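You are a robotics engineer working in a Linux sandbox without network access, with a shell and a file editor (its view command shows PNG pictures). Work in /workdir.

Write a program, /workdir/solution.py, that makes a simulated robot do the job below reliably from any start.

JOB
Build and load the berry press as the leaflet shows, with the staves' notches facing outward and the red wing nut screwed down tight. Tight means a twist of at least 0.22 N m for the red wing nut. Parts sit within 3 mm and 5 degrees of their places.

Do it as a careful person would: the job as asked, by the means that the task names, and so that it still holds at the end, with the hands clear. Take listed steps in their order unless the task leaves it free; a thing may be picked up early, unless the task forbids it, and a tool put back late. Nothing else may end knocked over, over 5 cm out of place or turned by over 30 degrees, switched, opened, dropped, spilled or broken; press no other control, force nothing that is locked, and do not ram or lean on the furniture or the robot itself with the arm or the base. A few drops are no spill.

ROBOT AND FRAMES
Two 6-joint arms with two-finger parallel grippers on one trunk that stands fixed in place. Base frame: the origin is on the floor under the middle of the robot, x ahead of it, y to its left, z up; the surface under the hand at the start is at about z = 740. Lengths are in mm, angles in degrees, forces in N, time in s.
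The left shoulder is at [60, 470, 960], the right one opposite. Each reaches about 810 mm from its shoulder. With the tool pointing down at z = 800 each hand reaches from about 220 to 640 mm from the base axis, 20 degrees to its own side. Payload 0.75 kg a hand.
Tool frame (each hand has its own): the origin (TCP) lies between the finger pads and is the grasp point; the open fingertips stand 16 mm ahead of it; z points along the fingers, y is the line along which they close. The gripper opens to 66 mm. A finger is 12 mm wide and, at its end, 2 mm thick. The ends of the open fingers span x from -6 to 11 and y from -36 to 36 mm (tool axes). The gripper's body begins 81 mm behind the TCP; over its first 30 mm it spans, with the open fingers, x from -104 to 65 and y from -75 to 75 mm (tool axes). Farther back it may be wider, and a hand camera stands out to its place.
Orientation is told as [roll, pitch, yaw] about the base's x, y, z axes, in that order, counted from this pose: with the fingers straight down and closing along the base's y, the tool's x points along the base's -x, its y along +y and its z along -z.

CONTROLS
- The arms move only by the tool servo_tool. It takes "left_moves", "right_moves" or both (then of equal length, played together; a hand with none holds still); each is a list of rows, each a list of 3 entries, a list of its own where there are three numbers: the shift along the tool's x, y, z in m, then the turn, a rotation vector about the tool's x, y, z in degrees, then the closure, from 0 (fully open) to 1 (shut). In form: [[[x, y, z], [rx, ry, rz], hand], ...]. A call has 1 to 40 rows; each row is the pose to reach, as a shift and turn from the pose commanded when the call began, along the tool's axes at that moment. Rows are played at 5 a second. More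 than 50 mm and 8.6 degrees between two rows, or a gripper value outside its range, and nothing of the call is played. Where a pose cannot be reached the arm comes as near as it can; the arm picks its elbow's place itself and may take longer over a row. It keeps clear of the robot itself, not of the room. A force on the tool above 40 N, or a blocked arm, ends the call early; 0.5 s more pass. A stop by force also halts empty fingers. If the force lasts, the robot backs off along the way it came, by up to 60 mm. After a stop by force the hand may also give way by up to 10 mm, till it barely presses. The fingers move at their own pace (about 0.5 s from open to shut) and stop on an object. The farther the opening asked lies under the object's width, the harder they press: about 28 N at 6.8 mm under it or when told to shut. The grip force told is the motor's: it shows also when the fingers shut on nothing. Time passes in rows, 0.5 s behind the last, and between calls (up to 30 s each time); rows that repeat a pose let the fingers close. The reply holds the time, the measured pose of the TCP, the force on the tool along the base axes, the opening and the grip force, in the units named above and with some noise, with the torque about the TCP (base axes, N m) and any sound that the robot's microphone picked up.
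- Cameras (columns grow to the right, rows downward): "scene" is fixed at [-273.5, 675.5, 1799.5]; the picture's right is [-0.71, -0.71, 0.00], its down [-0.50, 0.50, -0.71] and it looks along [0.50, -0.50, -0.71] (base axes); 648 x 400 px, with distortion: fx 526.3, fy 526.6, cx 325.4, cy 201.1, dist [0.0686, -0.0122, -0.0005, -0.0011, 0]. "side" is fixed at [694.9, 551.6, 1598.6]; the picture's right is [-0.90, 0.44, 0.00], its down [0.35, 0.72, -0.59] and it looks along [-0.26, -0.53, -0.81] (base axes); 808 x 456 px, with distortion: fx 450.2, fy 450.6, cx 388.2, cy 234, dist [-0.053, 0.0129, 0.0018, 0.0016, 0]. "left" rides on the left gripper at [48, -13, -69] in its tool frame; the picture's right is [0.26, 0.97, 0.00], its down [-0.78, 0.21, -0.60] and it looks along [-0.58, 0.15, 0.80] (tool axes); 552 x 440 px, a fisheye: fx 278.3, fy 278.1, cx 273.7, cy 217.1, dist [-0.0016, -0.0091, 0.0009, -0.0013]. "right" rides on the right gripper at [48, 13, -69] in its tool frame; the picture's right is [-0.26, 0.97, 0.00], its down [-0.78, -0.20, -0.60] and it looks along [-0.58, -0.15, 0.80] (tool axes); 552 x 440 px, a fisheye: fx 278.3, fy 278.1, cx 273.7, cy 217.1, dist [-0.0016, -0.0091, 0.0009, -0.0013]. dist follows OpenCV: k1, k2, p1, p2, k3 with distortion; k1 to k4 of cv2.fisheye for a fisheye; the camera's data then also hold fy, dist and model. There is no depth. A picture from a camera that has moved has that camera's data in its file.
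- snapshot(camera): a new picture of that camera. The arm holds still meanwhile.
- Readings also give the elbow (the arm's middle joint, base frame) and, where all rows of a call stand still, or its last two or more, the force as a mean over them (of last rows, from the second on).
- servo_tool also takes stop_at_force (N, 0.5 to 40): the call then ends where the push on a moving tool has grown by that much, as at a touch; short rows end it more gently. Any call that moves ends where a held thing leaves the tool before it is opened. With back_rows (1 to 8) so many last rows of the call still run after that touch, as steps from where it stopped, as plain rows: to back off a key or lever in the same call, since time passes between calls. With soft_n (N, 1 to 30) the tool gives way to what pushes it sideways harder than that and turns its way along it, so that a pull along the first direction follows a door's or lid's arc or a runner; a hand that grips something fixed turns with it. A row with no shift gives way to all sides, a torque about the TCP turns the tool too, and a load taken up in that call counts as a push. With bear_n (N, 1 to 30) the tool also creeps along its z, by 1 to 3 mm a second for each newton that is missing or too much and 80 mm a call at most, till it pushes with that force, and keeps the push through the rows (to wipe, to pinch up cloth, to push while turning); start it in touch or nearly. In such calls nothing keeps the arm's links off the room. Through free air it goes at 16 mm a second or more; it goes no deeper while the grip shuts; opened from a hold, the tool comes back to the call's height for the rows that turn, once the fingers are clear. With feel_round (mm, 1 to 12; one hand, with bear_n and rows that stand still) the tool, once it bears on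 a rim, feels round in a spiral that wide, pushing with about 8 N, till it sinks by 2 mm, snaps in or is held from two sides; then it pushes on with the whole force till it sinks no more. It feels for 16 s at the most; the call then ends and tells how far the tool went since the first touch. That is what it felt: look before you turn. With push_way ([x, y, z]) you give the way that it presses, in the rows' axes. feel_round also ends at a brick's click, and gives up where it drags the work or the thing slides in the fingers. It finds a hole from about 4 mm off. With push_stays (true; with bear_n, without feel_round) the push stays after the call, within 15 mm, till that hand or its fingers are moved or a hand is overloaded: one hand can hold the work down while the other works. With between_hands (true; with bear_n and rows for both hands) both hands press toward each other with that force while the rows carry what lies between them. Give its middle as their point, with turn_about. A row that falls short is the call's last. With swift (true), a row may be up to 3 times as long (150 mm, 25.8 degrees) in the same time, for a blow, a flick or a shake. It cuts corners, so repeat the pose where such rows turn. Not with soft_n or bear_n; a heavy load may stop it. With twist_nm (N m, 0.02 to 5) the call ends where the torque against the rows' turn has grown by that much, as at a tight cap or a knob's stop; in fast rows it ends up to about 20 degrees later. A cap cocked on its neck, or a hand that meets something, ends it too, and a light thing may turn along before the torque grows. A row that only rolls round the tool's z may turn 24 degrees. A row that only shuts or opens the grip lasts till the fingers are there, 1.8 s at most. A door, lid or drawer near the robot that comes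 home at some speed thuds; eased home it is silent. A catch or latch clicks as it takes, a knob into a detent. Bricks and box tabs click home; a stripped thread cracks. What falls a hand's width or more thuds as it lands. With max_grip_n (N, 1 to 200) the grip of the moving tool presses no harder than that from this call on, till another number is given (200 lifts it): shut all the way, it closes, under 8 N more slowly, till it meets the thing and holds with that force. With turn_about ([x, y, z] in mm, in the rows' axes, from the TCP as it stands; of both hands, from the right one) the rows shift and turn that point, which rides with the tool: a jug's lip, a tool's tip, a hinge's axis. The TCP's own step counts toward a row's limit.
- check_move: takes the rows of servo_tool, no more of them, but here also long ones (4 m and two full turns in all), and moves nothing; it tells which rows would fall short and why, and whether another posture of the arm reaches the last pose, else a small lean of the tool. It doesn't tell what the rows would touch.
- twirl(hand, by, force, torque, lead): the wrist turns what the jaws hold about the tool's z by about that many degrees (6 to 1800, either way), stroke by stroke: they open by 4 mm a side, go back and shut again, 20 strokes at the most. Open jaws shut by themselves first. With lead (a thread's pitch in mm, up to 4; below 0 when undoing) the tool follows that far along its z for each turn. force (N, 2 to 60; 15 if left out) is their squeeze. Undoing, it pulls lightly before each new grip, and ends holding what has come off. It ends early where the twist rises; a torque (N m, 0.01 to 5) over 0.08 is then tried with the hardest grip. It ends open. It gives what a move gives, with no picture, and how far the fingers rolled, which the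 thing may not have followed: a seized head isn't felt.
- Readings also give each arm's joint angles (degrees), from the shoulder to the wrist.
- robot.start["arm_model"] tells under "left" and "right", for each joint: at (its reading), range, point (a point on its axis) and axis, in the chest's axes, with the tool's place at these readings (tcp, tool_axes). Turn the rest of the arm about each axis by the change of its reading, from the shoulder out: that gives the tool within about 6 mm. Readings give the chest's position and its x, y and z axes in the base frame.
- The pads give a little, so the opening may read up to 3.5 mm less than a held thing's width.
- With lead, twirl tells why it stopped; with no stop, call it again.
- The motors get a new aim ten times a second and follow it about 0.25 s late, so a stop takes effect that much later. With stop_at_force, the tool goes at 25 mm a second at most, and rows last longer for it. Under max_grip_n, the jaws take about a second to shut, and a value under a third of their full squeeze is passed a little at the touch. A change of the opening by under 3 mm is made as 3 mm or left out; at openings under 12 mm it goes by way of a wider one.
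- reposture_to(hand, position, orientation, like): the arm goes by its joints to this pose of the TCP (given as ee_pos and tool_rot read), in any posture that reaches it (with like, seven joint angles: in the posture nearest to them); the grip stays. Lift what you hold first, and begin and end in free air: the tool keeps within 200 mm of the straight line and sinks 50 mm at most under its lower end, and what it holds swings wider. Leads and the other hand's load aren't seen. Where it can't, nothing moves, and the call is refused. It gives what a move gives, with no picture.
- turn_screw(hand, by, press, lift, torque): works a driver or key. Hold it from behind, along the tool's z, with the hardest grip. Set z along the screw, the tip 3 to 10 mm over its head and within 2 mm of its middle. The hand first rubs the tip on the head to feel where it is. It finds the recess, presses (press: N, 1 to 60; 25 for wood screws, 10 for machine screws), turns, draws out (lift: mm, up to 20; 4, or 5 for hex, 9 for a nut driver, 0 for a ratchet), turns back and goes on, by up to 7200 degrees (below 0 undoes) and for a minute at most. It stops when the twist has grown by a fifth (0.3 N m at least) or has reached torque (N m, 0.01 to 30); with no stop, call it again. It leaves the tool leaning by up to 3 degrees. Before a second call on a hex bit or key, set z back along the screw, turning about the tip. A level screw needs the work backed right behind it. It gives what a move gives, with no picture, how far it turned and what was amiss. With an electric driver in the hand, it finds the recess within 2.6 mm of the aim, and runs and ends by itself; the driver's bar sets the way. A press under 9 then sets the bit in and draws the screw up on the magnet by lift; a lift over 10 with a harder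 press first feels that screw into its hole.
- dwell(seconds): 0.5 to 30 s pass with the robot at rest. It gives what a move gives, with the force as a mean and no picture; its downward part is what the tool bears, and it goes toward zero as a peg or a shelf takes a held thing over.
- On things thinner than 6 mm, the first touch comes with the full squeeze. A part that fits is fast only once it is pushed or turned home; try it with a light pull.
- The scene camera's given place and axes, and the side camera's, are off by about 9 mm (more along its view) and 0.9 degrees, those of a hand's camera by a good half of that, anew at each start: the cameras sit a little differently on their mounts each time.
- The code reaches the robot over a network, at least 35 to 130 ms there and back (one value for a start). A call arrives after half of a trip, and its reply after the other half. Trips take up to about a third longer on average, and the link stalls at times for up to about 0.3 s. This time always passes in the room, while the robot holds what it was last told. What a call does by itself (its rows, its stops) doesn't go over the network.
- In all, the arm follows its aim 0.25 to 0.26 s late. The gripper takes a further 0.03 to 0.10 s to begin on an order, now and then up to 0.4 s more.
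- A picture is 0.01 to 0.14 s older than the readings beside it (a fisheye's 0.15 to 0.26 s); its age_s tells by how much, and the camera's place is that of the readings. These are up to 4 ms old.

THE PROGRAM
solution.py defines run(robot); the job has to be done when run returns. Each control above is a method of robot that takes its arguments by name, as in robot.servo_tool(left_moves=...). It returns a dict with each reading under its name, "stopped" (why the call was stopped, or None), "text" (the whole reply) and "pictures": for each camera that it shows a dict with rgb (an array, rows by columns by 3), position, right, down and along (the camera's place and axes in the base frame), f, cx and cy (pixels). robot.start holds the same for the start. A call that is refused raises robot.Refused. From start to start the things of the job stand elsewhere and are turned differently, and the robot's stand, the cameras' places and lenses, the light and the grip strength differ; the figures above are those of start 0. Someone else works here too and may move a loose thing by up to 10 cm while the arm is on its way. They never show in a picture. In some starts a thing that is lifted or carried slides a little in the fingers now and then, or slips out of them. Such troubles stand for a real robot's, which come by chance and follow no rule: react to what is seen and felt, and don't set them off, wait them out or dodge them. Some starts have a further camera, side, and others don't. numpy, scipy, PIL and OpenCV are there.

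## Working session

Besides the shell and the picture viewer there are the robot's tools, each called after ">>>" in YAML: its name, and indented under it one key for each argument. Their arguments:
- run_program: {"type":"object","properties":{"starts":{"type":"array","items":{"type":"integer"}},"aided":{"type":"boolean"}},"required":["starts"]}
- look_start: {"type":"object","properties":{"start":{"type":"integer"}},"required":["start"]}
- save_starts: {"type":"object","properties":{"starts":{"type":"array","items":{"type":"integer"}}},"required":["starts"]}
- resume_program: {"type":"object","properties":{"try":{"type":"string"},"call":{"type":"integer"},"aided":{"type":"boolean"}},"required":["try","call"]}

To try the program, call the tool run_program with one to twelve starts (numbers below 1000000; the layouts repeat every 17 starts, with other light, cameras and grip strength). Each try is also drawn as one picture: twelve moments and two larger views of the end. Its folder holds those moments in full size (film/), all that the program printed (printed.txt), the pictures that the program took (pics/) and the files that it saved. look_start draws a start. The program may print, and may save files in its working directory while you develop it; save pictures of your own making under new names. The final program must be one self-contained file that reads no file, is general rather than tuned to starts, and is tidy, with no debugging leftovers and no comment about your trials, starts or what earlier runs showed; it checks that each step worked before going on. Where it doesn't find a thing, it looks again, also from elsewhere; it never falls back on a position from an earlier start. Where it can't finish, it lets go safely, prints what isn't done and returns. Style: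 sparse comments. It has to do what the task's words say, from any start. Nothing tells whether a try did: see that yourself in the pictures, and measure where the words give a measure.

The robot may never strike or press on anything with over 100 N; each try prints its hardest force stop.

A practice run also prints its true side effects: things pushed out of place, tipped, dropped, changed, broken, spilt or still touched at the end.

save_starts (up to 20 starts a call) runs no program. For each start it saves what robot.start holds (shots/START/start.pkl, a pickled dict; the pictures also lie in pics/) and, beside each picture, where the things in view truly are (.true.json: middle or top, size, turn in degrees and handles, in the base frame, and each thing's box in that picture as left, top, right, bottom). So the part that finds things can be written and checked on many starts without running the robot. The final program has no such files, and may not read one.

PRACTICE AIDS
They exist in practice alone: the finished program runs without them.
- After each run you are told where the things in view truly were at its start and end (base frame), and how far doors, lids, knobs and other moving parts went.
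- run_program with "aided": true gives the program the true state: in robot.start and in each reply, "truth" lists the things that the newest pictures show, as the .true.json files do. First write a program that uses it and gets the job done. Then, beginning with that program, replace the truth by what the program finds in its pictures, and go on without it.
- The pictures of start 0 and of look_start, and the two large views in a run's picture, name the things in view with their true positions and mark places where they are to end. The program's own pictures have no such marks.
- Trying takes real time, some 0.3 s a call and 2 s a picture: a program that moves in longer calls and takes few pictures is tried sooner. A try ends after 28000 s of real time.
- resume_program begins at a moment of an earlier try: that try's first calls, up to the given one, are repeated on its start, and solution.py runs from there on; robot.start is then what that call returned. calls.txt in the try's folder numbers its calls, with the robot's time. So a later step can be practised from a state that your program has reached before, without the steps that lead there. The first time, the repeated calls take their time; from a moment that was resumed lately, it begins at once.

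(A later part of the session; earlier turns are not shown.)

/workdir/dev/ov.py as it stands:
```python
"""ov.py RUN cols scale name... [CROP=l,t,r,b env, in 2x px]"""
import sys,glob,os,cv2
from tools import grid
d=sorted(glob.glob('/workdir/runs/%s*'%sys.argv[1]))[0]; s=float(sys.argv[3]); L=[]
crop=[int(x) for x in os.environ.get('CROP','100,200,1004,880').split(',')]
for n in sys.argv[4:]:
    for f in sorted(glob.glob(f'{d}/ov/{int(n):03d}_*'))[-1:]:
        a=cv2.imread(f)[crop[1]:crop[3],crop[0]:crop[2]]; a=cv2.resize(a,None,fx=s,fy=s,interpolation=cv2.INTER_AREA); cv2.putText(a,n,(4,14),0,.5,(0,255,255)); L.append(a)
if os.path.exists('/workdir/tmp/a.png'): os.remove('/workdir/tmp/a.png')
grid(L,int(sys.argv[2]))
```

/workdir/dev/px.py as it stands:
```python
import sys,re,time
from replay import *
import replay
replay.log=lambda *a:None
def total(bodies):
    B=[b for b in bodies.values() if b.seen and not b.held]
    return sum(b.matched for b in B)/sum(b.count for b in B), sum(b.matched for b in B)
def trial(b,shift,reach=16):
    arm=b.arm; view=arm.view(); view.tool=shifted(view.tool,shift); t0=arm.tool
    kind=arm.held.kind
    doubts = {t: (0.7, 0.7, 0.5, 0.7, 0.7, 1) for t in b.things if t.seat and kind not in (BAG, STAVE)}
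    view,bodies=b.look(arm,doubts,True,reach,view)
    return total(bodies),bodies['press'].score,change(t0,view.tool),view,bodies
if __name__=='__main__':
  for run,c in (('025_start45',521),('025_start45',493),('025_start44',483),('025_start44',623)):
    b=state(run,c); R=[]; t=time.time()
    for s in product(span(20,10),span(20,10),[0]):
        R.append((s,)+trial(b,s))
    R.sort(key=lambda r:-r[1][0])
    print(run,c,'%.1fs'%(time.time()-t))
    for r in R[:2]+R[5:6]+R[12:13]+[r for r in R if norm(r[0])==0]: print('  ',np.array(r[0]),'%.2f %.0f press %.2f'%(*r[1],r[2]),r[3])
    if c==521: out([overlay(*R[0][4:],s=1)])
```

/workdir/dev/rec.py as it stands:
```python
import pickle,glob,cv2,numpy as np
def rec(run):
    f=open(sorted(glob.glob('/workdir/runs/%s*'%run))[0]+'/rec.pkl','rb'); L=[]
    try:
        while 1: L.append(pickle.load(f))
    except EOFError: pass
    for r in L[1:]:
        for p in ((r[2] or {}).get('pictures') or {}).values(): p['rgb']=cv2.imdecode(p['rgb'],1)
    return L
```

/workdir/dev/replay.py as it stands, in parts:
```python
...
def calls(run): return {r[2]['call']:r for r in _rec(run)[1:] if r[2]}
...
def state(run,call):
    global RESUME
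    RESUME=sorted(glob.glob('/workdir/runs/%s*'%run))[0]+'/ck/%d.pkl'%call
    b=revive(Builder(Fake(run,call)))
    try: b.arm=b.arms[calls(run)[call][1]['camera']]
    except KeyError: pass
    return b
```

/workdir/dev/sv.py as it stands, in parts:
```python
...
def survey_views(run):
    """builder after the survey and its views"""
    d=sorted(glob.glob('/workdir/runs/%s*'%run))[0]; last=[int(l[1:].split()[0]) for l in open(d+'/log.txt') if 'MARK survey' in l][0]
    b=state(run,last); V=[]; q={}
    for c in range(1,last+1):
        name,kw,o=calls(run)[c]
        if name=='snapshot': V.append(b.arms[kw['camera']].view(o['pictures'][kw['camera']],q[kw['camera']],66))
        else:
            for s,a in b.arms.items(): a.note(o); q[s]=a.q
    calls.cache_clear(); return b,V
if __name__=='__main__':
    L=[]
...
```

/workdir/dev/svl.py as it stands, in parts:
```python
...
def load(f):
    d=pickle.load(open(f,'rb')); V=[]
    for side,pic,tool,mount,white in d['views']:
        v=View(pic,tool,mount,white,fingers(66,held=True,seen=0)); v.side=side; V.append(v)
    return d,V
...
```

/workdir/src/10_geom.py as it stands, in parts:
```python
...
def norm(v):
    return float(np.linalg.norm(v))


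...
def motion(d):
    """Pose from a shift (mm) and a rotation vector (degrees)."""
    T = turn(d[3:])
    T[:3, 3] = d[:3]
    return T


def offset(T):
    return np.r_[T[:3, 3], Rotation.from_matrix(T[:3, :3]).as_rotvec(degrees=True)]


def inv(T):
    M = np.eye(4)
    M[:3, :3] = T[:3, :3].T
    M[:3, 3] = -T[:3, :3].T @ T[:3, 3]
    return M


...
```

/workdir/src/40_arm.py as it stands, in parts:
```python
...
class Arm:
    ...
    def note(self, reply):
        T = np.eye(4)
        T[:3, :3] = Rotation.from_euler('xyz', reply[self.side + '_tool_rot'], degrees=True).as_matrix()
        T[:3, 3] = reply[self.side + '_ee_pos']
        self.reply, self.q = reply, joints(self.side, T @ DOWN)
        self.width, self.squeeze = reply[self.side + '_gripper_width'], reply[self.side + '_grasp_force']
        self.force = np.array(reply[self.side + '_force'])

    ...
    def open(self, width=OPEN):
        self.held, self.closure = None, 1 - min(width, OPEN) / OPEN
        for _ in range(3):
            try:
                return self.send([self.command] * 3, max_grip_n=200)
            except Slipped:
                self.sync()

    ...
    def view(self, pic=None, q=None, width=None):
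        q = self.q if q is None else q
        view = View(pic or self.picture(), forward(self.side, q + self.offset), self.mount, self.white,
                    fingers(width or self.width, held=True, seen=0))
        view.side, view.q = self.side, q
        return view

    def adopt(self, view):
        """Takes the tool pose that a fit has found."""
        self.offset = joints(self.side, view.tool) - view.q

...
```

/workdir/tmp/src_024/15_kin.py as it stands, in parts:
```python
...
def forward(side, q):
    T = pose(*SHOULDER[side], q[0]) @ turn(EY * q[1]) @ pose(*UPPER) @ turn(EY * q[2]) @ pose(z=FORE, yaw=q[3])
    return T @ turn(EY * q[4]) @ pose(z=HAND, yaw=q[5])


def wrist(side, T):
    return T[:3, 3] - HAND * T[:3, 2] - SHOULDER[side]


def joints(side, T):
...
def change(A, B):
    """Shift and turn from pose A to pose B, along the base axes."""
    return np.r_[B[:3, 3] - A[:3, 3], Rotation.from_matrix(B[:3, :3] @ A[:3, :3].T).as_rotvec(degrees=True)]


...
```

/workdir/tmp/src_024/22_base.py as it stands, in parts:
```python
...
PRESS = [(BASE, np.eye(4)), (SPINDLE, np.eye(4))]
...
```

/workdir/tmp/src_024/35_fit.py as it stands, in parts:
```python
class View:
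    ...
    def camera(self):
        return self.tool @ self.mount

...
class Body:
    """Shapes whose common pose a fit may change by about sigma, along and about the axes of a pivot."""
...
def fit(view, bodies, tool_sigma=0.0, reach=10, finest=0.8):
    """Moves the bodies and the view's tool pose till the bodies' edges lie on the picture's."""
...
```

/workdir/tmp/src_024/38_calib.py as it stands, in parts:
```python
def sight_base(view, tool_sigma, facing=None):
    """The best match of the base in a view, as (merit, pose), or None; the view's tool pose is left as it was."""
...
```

```bash
cd /workdir/dev; cat sv.py; cat > cx.py <<'E'
from replay import *
import replay,sys
replay.log=lambda *a:None
def shots(run):
    C=calls(run); cs=[c for c,r in C.items() if r[0]=='snapshot'][:12]
    last=state(run,[c for c,r in C.items() if r[0]=='snapshot'][12]); V=[]
    for c in cs:
        b=state(run,c); a=b.arm; a.mount,a.white=last.arms[a.side].mount,last.arms[a.side].white; a.offset=np.zeros(6); V.append(a.view())
    return V,last
if __name__=='__main__':
  for run in sys.argv[1:]:
    V,last=shots(run); loose=(10,10,10,2.5,2.5,2.5)
    print(run,offset(last.base)[[0,1,5]])
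    for i,v in enumerate(V):
        f=sight_base(v,loose)
        if f:
            t=v.tool; B=Body(PRESS,f[1]); fit(v,[B],loose,reach=12); print('  ',i,v.side,'merit %.2f score %.2f'%(f[0],B.score),offset(f[1])[[0,1,5]],'dist %.0f'%norm(f[1][:3,3]-v.camera[:3,3]),change(t,v.tool),v.spread)
E
python3 cx.py 025_start45 025_start44 025_start47
```

```text
from replay import *
import replay
def survey_views(run):
    """builder after the survey and its views"""
    d=sorted(glob.glob('/workdir/runs/%s*'%run))[0]; last=[int(l[1:].split()[0]) for l in open(d+'/log.txt') if 'MARK survey' in l][0]
    b=state(run,last); V=[]; q={}
    for c in range(1,last+1):
        name,kw,o=calls(run)[c]
        if name=='snapshot': V.append(b.arms[kw['camera']].view(o['pictures'][kw['camera']],q[kw['camera']],66))
        else:
            for s,a in b.arms.items(): a.note(o); q[s]=a.q
    calls.cache_clear(); return b,V
if __name__=='__main__':
    L=[]
    for run in sys.argv[1:]:
        b,V=survey_views(run)
        for i,v in enumerate(V):
            f=spot(v,BOARD)
            if f: print(run,i,v.side,[(x.T[:2,3].round().tolist(),round(yaw_of(x.T)),round(x.score,2),round(x.merit,2)) for x in f[:4]])
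        for i in (6,7):
            v=V[i]; L+=[draw(v.pic['rgb'],[],s=1,label=run+' %d'%i),cv2.cvtColor((v.mask('beech')[::-1,::-1]*255).astype(np.uint8),cv2.COLOR_GRAY2BGR)]
    out(L,4,s=.5)
025_start45 [431.5 116.1  96.3]
   0 left merit 0.16 score 0.72 [404.4 123.8  92.5] dist 547 [-1.4 12.7 -2.  -2.6 -0.7 -2.4] [4.3 2.8 4.2 0.5 0.5 0.5]
   2 left merit 0.38 score 0.70 [434.5 110.6  94.2] dist 478 [ 2.5  2.7 -3.6 -1.9  0.8 -0.5] [1.3 1.6 2.  0.3 0.3 0.3]
   3 left merit 0.47 score 0.77 [435.6 117.9  95.7] dist 392 [ 2.9  2.9 -0.4 -1.6  1.4  0.5] [0.9 0.8 0.7 0.1 0.2 0.2]
   4 left merit 0.31 score 0.74 [425.1 125.4  93.8] dist 400 [ 1.3  5.5 -0.1 -2.3  0.7 -1.4] [0.9 0.9 1.  0.2 0.1 0.2]
   8 right merit 0.39 score 0.62 [464.3  95.2  87.6] dist 589 [-5.9  5.6  1.  -2.3 -2.9 -0. ] [3.5 2.9 3.4 0.3 0.3 0.5]
   9 right merit 0.21 score 0.66 [437.9 118.4  85.9] dist 451 [-16.5  13.3   2.5  -2.2  -3.2  -1.9] [1.5 1.2 1.8 0.3 0.3 0.3]
   10 right merit 0.12 score 0.65 [472.2 168.9  91.2] dist 566 [-0.1  5.3 -4.6 -1.  -0.9  0.3] [5.9 3.3 5.8 0.5 0.7 0.6]
025_start44 [427.5 -19.5 -95.9]
   2 left merit 0.47 score 0.64 [423.  -23.2 -96.3] dist 527 [-1.5  0.1 -0.4  0.2 -0.9 -0.1] [2.2 1.9 2.6 0.3 0.3 0.4]
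   3 left merit 0.49 score 0.69 [422.  -21.1 -96.1] dist 401 [-1.9 -0.6 -1.6  0.3 -0.9 -0.2] [1.  1.  0.9 0.2 0.2 0.2]
   4 left merit 0.34 score 0.67 [422.1 -24.7 -95.9] dist 467 [-0.1 -0.7 -3.1 -0.3  0.1  0. ] [3.  1.1 2.6 0.4 0.4 0.4]
   8 right merit 0.39 score 0.66 [435.5 -30.2 -96.5] dist 510 [-1.2 -4.8 -2.6  2.2  0.6 -0.6] [1.8 1.8 2.3 0.3 0.3 0.3]
   9 right merit 0.51 score 0.71 [429.6 -25.1 -96.7] dist 399 [ 2.  -3.6  0.7  1.9  1.4 -0. ] [0.9 0.9 0.8 0.2 0.2 0.2]
   10 right merit 0.24 score 0.69 [424.6 -29.3 -96.1] dist 453 [ 0.3 -8.6  3.   2.3  0.4  0.5] [1.9 1.1 2.2 0.3 0.3 0.3]
025_start47 [556.1 115.6  -6.4]
   1 left merit 0.27 score 0.66 [564.3 103.5  -6.4] dist 555 [ 4.  -6.4 -1.8  1.1  0.2  0.8] [2.4 2.7 3.3 0.3 0.3 0.4]
   2 left merit 0.29 score 0.63 [552.9  96.7  -7.7] dist 550 [ 2.  -2.1 -1.2  0.9 -0.  -0.6] [2.1 3.  3.4 0.3 0.3 0.4]
   3 left merit 0.39 score 0.69 [556.6 105.8  -6.3] dist 443 [-1.1 -2.9 -4.1  1.1 -0.9  0.9] [1.2 2.3 1.8 0.4 0.3 0.3]
   4 left merit 0.34 score 0.71 [555.5 106.7  -7.4] dist 423 [ 1.8 -1.8 -0.7  1.   0.9 -0.2] [1.7 1.5 1.6 0.4 0.3 0.3]
   8 right merit 0.24 score 0.62 [580.4  66.2 131.7] dist 656 [-11.7  -8.6   3.   -0.1  -1.9   0.9] [4.  4.5 4.5 0.4 0.4 0.6]
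   9 right merit 0.30 score 0.67 [563.5  82.9 -12.1] dist 504 [-11.2  -4.8  -2.   -0.   -2.9   0.9] [1.5 1.9 2.1 0.3 0.3 0.3]
   10 right merit 0.23 score 0.72 [590.1 106.7 -14.8] dist 545 [-0.3  4.7 -6.7 -0.1 -0.9 -0.1] [6.  2.8 5.5 0.5 0.7 0.6]
```

```bash
cd /workdir; W=135 ./lg 025_start47 | grep -v settled | tail -22; W=135 ./lg 025_start47 'plan half|move right|base at' | tail -6
```

```text
[480 735] gate [0 1.3 5.8 0.7 -0.6 0.6]
[487 742] grip 0.56 [0 0.2 -0.2 -0.3 2.2 -0.7]
[487 742] aim press 0.70 [0.1 -0.3 0 0 0 -0.1] [0.4 0.4 0.2 0.2 0.2 0.3]
[487 742] gate [-1.1 1.3 0.1 1.6 -1.4 0.7]
[488 744] sunk to 29 [-1.3 0.7 -31.1 1.4 -1.4 1] [-5.5 -10.4 2.5]
[489 744] grip 0.55 [0 0 0 0.1 2.5 0.5]
[490 746] sunk to 24 [-0.7 0.6 -23.4 1.4 -1.5 1] [-5.7 -10 1.4]
[491 746] grip 0.32 [1.8 -0.5 -0.3 0.2 2.1 -1.8]
[491 746] SNAGGED (4.6880818946744975, 11.645073711635481)
[493 751] arrived [-0.2 -0.5 -3.3 -0.4 0.2 0]
[494 751] grip 0.55 [-1.3 0 -0.2 0 -1.7 2.6]
[494 751] aim press 0.68 [0.5 -0.9 0.8 0 0 0.1] [0.5 0.6 0.3 0.3 0.2 0.3]
[498 756] grip 0.55 [-0.2 0.2 0.2 -0.3 0 -0.7]
[498 756] aim press 0.71 [-0.3 -0.2 -0.4 0.1 0.1 -0.3] [0.4 0.5 0.3 0.2 0.2 0.3]
[498 756] gate [0.3 0.6 -1 -0.3 -0.1 1.2]
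[499 759] sunk to 29 [-0.1 0.8 -27.1 -0.2 -0.1 1.1] [-4.3 -5.9 1.5]
[500 759] grip 0.34 [2.2 -0.2 -0.4 -0.3 1.1 -1.9]
[501 760] sunk to 24 [0.1 0.6 -26.1 -0.3 0 1.2] [-1.1 0.6 3.1]
[502 760] grip 0.34 [3.4 -0.4 -0.5 -0.4 1.7 -0.5]
[502 760] SNAGGED (1.3336237785925709, 13.058384307528824)
[509 779] arrived [-1.9 -0.8 7 -0.5 -1.1 -0.3]
[509 779] END real 1029
[30 34] base at [556.1 115.6 740 0 0 -6.4] awkward 106.10 shift left [-127.4 26 0]
[34 65] base at [556.1 115.6 740 0 0 -6.4] awkward 106.10 shift left [-127.4 26 0]
[55 106] base at [429.8 156.9 740 0 0 -0.1] awkward 7.00 shift None None
[125 192] move right 11 lean 0 [419.6 -142.8 744] [384 0 740] False
[423 658] plan half board 1 cost 7.8 16 [105, 91]
[423 658] move right 96 lean 40 [553.8 -351.3 740] [429.8 129.4 852] True
```

```bash
cd /workdir/dev; cat > cx2.py <<'E'
from cx import *
import px
V,last=shots('025_start45'); loose=(10,10,10,2.5,2.5,2.5)
b=state('025_start45',521); r=px.trial(b,np.array([-20,10,0.])); b.arm.adopt(r[3]); o=b.arm.offset; print('q',b.arm.q,'press offsets',o,'bias',b.arm.bias)
for i in (8,9,10):
    v=V[i]; f=sight_base(v,loose); B=Body(PRESS,f[1]); fit(v,[B],loose,reach=12); T=last.base@inv(f[1])@v.tool
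    print(i,'q',v.q,'own offsets',joints('right',T)-v.q,'res bias',change(forward('right',v.q+last.arms['right'].bias),T),'res press',change(forward('right',v.q+o),T))
    v.tool=forward('right',v.q+o); t=v.tool; B=Body(PRESS,last.base); fit(v,[B],(4,4,4,.6,.6,.6),reach=12); print('    from press offsets: score %.2f'%B.score,change(t,v.tool))
E
python3 cx2.py; sed -n 1,40p ../src/15_kin.py
```

```text
q [60.8 46.8 47.6  6.4 51.1  2. ] press offsets [ 1.8  0.7 -1.3 -5.5  0.4 -4.9] bias [-0.5 -0.2 -0.1 -3.1 -0.1 -8. ]
8 q [ 55.  -13.1 110.8   0.2  87.6  -0.1] own offsets [-0.4  0.1 -0.2 -4.5 -0.3 -8.5] res bias [ 4.4 -1.  -0.8 -0.8 -1.1  0.8] res press [ 3.8 -6.7 -2.8  0.7  1.1  1.4]
    from press offsets: score 0.63 [-4.4 -0.5 -1.9  0.1  0.5  0.4]
9 q [55.  17.  73.5  0.  81.8 -0.2] own offsets [-0.8 -0.2 -0.  -2.5 -0.3 -9.4] res bias [ 0.5  0.2 -0.3  0.3  0.3  1. ] res press [ 7.2 -9.4  0.4  1.4  1.8  1.9]
    from press offsets: score 0.68 [-2.8 -1.  -4.   0.6  0.2  0.2]
10 q [24.8 16.6 74.1 -0.  81.6  0.1] own offsets [ -5.1  -4.2   7.    0.2  -3.3 -10.6] res bias [ -9.1 -30.8  -7.4   2.8   1.1  -2. ] res press [ -8.2 -42.4  -6.7   4.5   1.8  -1.2]
    from press offsets: score 0.72 [-2.5  1.  -0.9 -0.   0.3  0.3]


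# ---------------------------------------------------------------- kinematics

SHOULDER = {'left': np.array([60.0, 470.0, 960.0]), 'right': np.array([60.0, -470.0, 960.0])}
DOWN = turn(EY * 180)
UPPER, FORE, HAND = np.array([59.55, 0, 300.0]), 300.0, 199.8
REACH = 590.0
PLATFORM = np.array([160.0, 838.0])  # its front face and its top


def forward(side, q):
    T = pose(*SHOULDER[side], q[0]) @ turn(EY * q[1]) @ pose(*UPPER) @ turn(EY * q[2]) @ pose(z=FORE, yaw=q[3])
    return T @ turn(EY * q[4]) @ pose(z=HAND, yaw=q[5])


def wrist(side, T):
    return T[:3, 3] - HAND * T[:3, 2] - SHOULDER[side]


def joints(side, T):
    w, upper, bend = wrist(side, T), norm(UPPER), np.arctan2(UPPER[0], UPPER[2])
    elbow = np.arccos(np.clip((w @ w - upper ** 2 - FORE ** 2) / (2 * FORE * upper), -1, 1))
    lift = np.arctan2(np.hypot(w[0], w[1]), w[2]) - np.arctan2(FORE * np.sin(elbow), upper + FORE * np.cos(elbow))
    q = np.r_[heading(w), np.degrees([lift - bend, elbow + bend])]
    M = (inv(pose(yaw=q[0]) @ turn(EY * (q[1] + q[2]))) @ T)[:3, :3]
    return np.r_[q, heading(M[:, 2]), np.degrees(np.arccos(np.clip(M[2, 2], -1, 1))), heading(M[2] * [-1, 1, 1])]


def change(A, B):
    """Shift and turn from pose A to pose B, along the base axes."""
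    return np.r_[B[:3, 3] - A[:3, 3], Rotation.from_matrix(B[:3, :3] @ A[:3, :3].T).as_rotvec(degrees=True)]


def jacobian(side, q):
    T = forward(side, q)
    return np.transpose([change(T, forward(side, q + 0.01 * e)) / 0.01 for e in np.eye(6)])
```

```bash
cd /workdir; W=125 ./lg 025_start44 | grep -v settled | awk -F'[][ ]' '($2>=672 && $2<=682) || ($2>=815 && $2<=856)' | grep -v arrived; cd dev; CROP=200,130,900,730 python3 ov.py 025_start44 4 0.5 680 826 838 850; ls ../runs/025_start44/ov | awk -F_ '$1>=675 && $1<=683 || $1>=820 && $1<=856 {printf "%s ", $1}'
```

```text
[672 1034] grip 0.76 [-0.6 0.2 0.3 0.1 -1.3 0.1]
[672 1034] aim press 0.61 [1 0.7 -0.7 0.4 0 0.3] [0.3 0.5 0.3 0.2 0.1 0.3]
[676 1038] grip 0.72 [-0.1 0 0.1 0 0 -0.1]
[676 1038] aim press 0.62 [-0.1 -0.3 0.2 0.2 0 0.3] [0.3 0.5 0.3 0.2 0.1 0.2]
[676 1038] gate [0 0.8 0.4 0.4 0 -0.2]
[677 1041] sunk to 17 [0 0.4 -19.5 0 0.2 -0.1] [1.7 3.6 3.5]
[678 1042] sunk to 6 [-0.7 -0.3 -7.4 -0.1 0.2 -0.1] [1 3.5 4]
[681 1044] grip 0.38 [0.4 0.1 4.7 -0.1 -0.6 -0.1]
[681 1044] aim press 0.57 [-0.2 0.3 0.2 0.2 0 0] [0.2 0.3 0.2 0.2 0.1 0.2]
[681 1044] gate [-0.1 -0.5 -5.2 -0.6 0 0]
[682 1047] sunk to 0.50 [-0.6 -1.5 -6.6 -1.1 0.1 -0.1] [-4.8 -6.9 5.7]
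[682 1047] SNAGGED (5.082954593110195, 1.8772161259597104)
[818 1250] grip 0.52 [-0.1 0 -0.2 -0.5 -0.4 0]
[818 1250] aim press 0.38 [-0.6 0.5 -0.4 0.1 -0.1 -0.1] [0.6 0.6 0.5 0.3 0.3 0.3]
[818 1250] gate [1 -1.2 -16.2 -0.5 -0.6 0.2]
[823 1256] grip 0.56 [-0.1 0 -0.7 0 1.5 -0.2]
[823 1256] aim press 0.41 [0.9 0.8 1.2 0.1 -0.1 0] [0.5 0.5 0.4 0.2 0.2 0.2]
[823 1256] gate [-1.8 -0.9 2.6 -0.9 1 0.1]
[828 1261] grip 0.54 [0.1 0 0.9 0 -1.7 0.2]
[828 1261] aim press 0.39 [-0.4 -0.8 -1.2 -0.2 0.1 -0.1] [0.5 0.5 0.4 0.2 0.2 0.2]
[828 1261] gate [1.3 0.8 2.3 1.4 -1.3 -0.1]
[829 1262] sunk to 11 [0.6 -0.2 -18.4 1 -1.1 0] [8.4 20.4 5.1]
[829 1262] SNAGGED (2.202645395092208, 4.32552906970385)
[832 1265] grip 0.54 [0 0 0 0.1 0 0.1]
[832 1265] aim press 0.40 [0.1 -0.4 0.1 0.1 -0.1 -0.1] [0.5 0.6 0.5 0.3 0.2 0.2]
[839 1273] grip 0.55 [-0.1 0 -0.8 -0.1 1.1 -0.2]
[839 1273] aim press 0.43 [0.2 0 -0.2 0.1 0 0.1] [0.5 0.5 0.4 0.2 0.2 0.2]
[839 1273] gate [-0.1 -0.3 4.1 -0.5 0.5 -0.2]
[840 1274] sunk to 11 [-0.4 -0.7 -18.4 -0.8 0.7 -0.3] [7.2 19.6 5.6]
[840 1274] SNAGGED (2.8039343497812568, 3.6795780317737456)
[843 1277] grip 0.53 [-0.1 0 0.6 0.3 -1.3 0.4]
[843 1277] aim press 0.37 [-0.7 -0.4 0.1 0 -0.1 -0.3] [0.6 0.6 0.5 0.3 0.3 0.2]
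[849 1285] grip 0.52 [0 0 0.2 0.2 0.3 0]
[849 1285] aim press 0.39 [-0.1 0.7 -1 0 0.1 0] [0.5 0.5 0.4 0.3 0.2 0.2]
[849 1285] gate [0 0 2.3 0.1 0.1 0.1]
[850 1286] sunk to 11 [0 0.4 -12.5 0.2 0.2 0.1] [8.3 20.1 2.1]
[851 1288] sunk to 1 [-0.1 0.2 -3.1 0.1 0.2 0.2] [7 18.4 1.4]
[856 1293] PLACED wing nut score 0.68 [1 -0.2 -1.8 1.8 0]
[856 1293] seated wing nut score 0.68 [1 -0.2 -1.8 1.8 0] 
[856 1293] MARK wing nut real 1792
676 681 823 828 832 839 843 849 856 Traceback (most recent call last):
  File "/workdir/dev/ov.py", line 10, in <module>
    grid(L,int(sys.argv[2]))
    ~~~~^^^^^^^^^^^^^^^^^^^^
  File "/workdir/dev/tools.py", line 20, in grid
    h=max(a.shape[0] for a in L);w=max(a.shape[1] for a in L)
ValueError: max() iterable argument is empty
```

```bash
cd /workdir; W=125 ./lg 025_start44 | awk -F'[][ ]' '($2>=801 && $2<=828)' | grep -v 'aim\|grip '; cd dev; python3 cl.py 025_start44 812 819 | cut -c1-200
```

```text
[801 1221] PLACED plate score 0.78 [-0.6 -0.4 1.7 0.8 0]
[801 1221] seated plate score 0.78 [-0.6 -0.4 1.7 0.8 0] 
[801 1221] MARK plate real 1697
[801 1221] plan wing nut 0 cost 3.6 38 [24]
[801 1221] move right 3 lean 24 [344.7 -505.4 740] [361.4 86.7 935] True
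[802 1228] arrived [-1.4 0.1 3.4 0 -0.2 -0.3]
[803 1228] sight wing nut score 0.64 merit 0.53 [-0.2 6.1 0 0 0 -0.1] [2.6 -0.7 -2.6 0.1 0 0]
[806 1231] settled [0.4 -0.1 -0.3 -0.1 0.1 0.4]
[808 1234] settled [0.1 0 -0.6 -0.1 -0.1 0.2]
[809 1236] gripped 33.60 33.20 29.30 [-0.3 -0.1 0.4 0.1 0.1 -0.1]
[811 1244] arrived [-2.6 0 -4.4 -0.8 0.7 -0.6]
[817 1250] settled [0.3 -0.6 -16.8 -0.3 0 0.1]
[818 1250] gate [1 -1.2 -16.2 -0.5 -0.6 0.2]
[822 1256] settled [-0.4 0.3 3.1 0.2 -0.3 0]
[823 1256] gate [-1.8 -0.9 2.6 -0.9 1 0.1]
[827 1261] settled [0.4 -0.4 2 0.1 0 -0.1]
[828 1261] gate [1.3 0.8 2.3 1.4 -1.3 -0.1]
812 snap right
813 1246 r servo 5 rows to 6 3 -3 | -2 3 -1 | 1.00  -> 353.4 83.5 984.0 | 5 27 -138 F 9 21 2 T -0.23 0.22 -0.03 w 33.6 28.8 
814 1248 r servo 2 rows to -0 -1 4 | 0 -1 0 | 1.00  -> 352.3 84.4 984.1 | 5 26 -138 F -5 -12 -8 T 0.06 -0.11 -0.01 w 33.6 28.9 
815 1248 r servo 2 rows to 1 1 -0 | -0 0 -0 | 1.00  -> 353.7 84.2 986.0 | 5 27 -138 F -5 -14 -7 T 0.31 -0.05 0.08 w 33.6 29.1 
816 1249 r servo 2 rows to -0 -1 -1 | 0 -0 0 | 1.00  -> 352.1 85.6 991.3 | 4 27 -139 F -8 -20 -7 T 0.23 -0.16 0.06 w 33.6 28.7 
817 1250 r servo 2 rows to 3 2 -5 | -0 0 -0 | 1.00  -> 352.8 85.4 998.9 | 5 27 -139 F -4 -9 -3 T -0.08 0.19 -0.06 w 33.6 29.3 
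818 snap right
819 1252 r servo 4 rows to -2 -0 2 | -0 1 -0 | 1.00  -> 354.6 84.5 980.6 | 6 27 -138 F 11 26 2 T -0.27 0.20 -0.06 w 33.6 29.5 
```

```bash
cd /workdir/dev; cat > qq.py <<'E'
"""qq.py RUN snapcall n : joint readings and commands after that snapshot"""
from replay import *
import sys
run,c0,n=sys.argv[1],int(sys.argv[2]),int(sys.argv[3]); b=state(run,c0); a=b.arm; cmd=a.command; np.set_printoptions(precision=2)
print(a.q,'lag',a.q-cmd,'sag',a.sag,'way',a.way)
for c in range(c0+1,c0+n+1):
    name,kw,o=calls(run)[c]
    if name!='servo_tool': continue
    r=kw[a.side+'_moves'][-1]; new=joints(a.side,forward(a.side,cmd)@motion(np.r_[np.array(r[0])*1000,r[1]])); q=a.q; a.note(o)
    print(c,'dcmd',new-cmd,'dq',a.q-q,'lag',a.q-new); cmd=new
E
python3 qq.py 025_start44 812 17
```

```text
[  66.53   44.68   37.11  -12.8    77.32 -151.97] lag [ 0.1   1.19 -0.93 -0.12  1.51  0.45] sag [ 0.11  1.65 -0.05  0.01  0.18  0.18] way [ 1.  1.  1.  1. -1.  1.]
813 dcmd [ 0.73 -1.54  2.98 -4.08 -3.18  0.93] dq [ 0.6  -0.04  2.45 -3.88 -3.01  0.16] lag [-0.03  2.69 -1.45  0.07  1.67 -0.32]
814 dcmd [-0.13  1.04 -1.4   0.45  0.73 -0.13] dq [ 0.06  0.17 -0.37  0.24  0.22  0.1 ] lag [ 0.16  1.82 -0.42 -0.14  1.16 -0.1 ]
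815 dcmd [ 0.03  0.17 -0.37 -0.46  0.24 -0.02] dq [-0.05 -0.04 -0.19 -0.26  0.01 -0.1 ] lag [ 0.08  1.61 -0.24  0.07  0.93 -0.18]
816 dcmd [-0.02  0.   -0.19  0.48  0.09 -0.07] dq [ 0.04  0.08 -1.18  0.56  0.74  0.04] lag [ 0.14  1.69 -1.23  0.15  1.58 -0.08]
817 dcmd [ 0.02  0.04 -1.18 -0.43  0.93 -0.52] dq [-0.    0.01 -1.35 -0.15  0.96 -0.38] lag [ 0.12  1.66 -1.4   0.43  1.61  0.06]
819 dcmd [ 0.22 -1.42  3.47 -0.81 -2.55  0.94] dq [-0.01 -0.02  3.49 -0.79 -2.65  0.68] lag [-0.11  3.06 -1.38  0.45  1.51 -0.2 ]
820 dcmd [ 0.05 -0.    0.   -0.05 -0.02  0.02] dq [ 0.02 -0.16  0.28 -0.07 -0.2   0.08] lag [-0.14  2.9  -1.1   0.43  1.33 -0.13]
821 dcmd [ 0.04  0.    0.   -0.03 -0.01  0.02] dq [ 0.    0.01 -0.05  0.    0.04 -0.01] lag [-0.19  2.91 -1.15  0.46  1.39 -0.17]
822 dcmd [-0.16  1.26 -1.1   0.6   0.58 -0.56] dq [-0.01 -0.21  0.64  0.08 -0.61 -0.08] lag [-0.03  1.44  0.59 -0.05  0.2   0.31]
824 dcmd [-0.2   1.9  -3.43  0.7   2.9  -0.79] dq [-0.02  0.91 -3.14  0.68  2.91 -0.81] lag [ 0.15  0.44  0.89 -0.07  0.21  0.29]
825 dcmd [-0.03  0.25  0.91  0.04  0.02 -0.03] dq [-0.01  0.55 -0.01  0.    0.23 -0.11] lag [ 0.17  0.74 -0.03 -0.1   0.42  0.21]
826 dcmd [-0.03 -1.8   0.12  0.03 -0.35 -0.01] dq [-0.   -0.05 -0.23  0.09  0.44 -0.3 ] lag [ 0.19  2.5  -0.39 -0.04  1.2  -0.08]
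827 dcmd [ 0.14  0.85 -0.4  -0.42  0.25  0.37] dq [ 0.   -0.15  0.52 -0.01 -0.8   0.33] lag [ 0.05  1.5   0.54  0.37  0.15 -0.13]
829 dcmd [ 0.   -1.06  3.21 -0.12 -2.77  0.65] dq [ 0.02 -0.18  1.27 -0.23 -1.41  0.51] lag [ 0.07  2.39 -1.4   0.26  1.51 -0.28]
```

```bash
cd /workdir/dev; cat > lagstat.py <<'E'
from replay import *
import pickle,collections
class U(pickle.Unpickler):
    def persistent_load(s,p): return None
    def find_class(s,m,n):
        try: return super().find_class(m,n)
        except Exception: return dict
R=[]
for f in glob.glob('/workdir/runs/02[45]_*/ck/*.pkl'):
    try: d=U(open(f,'rb')).load()
    except Exception as e: continue
    for s,a in d['arms'].items():
        if d['busy'] is a and a['synced']:
            R.append(np.r_[norm(wrist(s,forward(s,a['q']))),a['q']-a['command'],a['q']])
R=np.array(R); np.set_printoptions(precision=2); print(len(R))
for lo,hi in zip([0,400,480,520,550,565,575,580,585,590],[400,480,520,550,565,575,580,585,590,610]):
    r=R[(R[:,0]>=lo)&(R[:,0]<hi)]
    if len(r): print(lo,hi,len(r),'q1',np.percentile(r[:,2],[2,16,50,84,98]),'el',np.percentile(r[:,3],[2,16,50,84,98]),'wp',np.percentile(r[:,5],[2,16,50,84,98]))
E
python3 lagstat.py
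```

```text
1926
0 400 132 q1 [-0.26  0.08  0.38  1.16  1.68] el [-0.37 -0.14  0.16  0.42  0.89] wp [-0.4  -0.16  0.08  0.32  0.57]
400 480 523 q1 [-0.09  0.19  0.86  1.56  1.9 ] el [-0.38 -0.01  0.41  0.76  1.14] wp [-0.5  -0.2   0.04  0.33  0.64]
480 520 290 q1 [0.01 0.29 1.04 1.87 2.22] el [-0.51  0.01  0.46  0.85  1.23] wp [-0.65 -0.25  0.08  0.35  0.67]
520 550 389 q1 [-0.03  0.4   1.42  1.95  2.4 ] el [-0.43  0.07  0.5   0.96  1.36] wp [-0.57 -0.31  0.02  0.29  0.66]
550 565 224 q1 [-0.06  0.36  1.12  1.95  2.43] el [-0.55  0.01  0.4   0.86  1.39] wp [-0.6  -0.21  0.08  0.44  0.81]
565 575 157 q1 [-0.25  0.38  1.12  1.99  2.53] el [-0.94 -0.06  0.38  0.87  1.57] wp [-0.71 -0.28  0.06  0.45  1.02]
575 580 70 q1 [0.04 0.35 0.91 1.88 2.83] el [-0.79 -0.29  0.27  1.07  1.78] wp [-0.71 -0.37  0.13  0.43  0.96]
580 585 69 q1 [-0.15  0.37  0.99  1.61  2.75] el [-1.13 -0.49  0.2   0.94  1.8 ] wp [-0.82 -0.18  0.25  0.69  1.08]
585 590 47 q1 [0.07 0.45 0.93 1.54 2.75] el [-0.78 -0.39  0.29  0.77  1.65] wp [-0.77 -0.23  0.15  0.75  0.91]
590 610 25 q1 [-1.2   0.26  0.79  1.77  2.98] el [-2.75 -1.28  0.13  1.23  4.56] wp [-2.1  -0.57  0.2   1.25  1.83]
```

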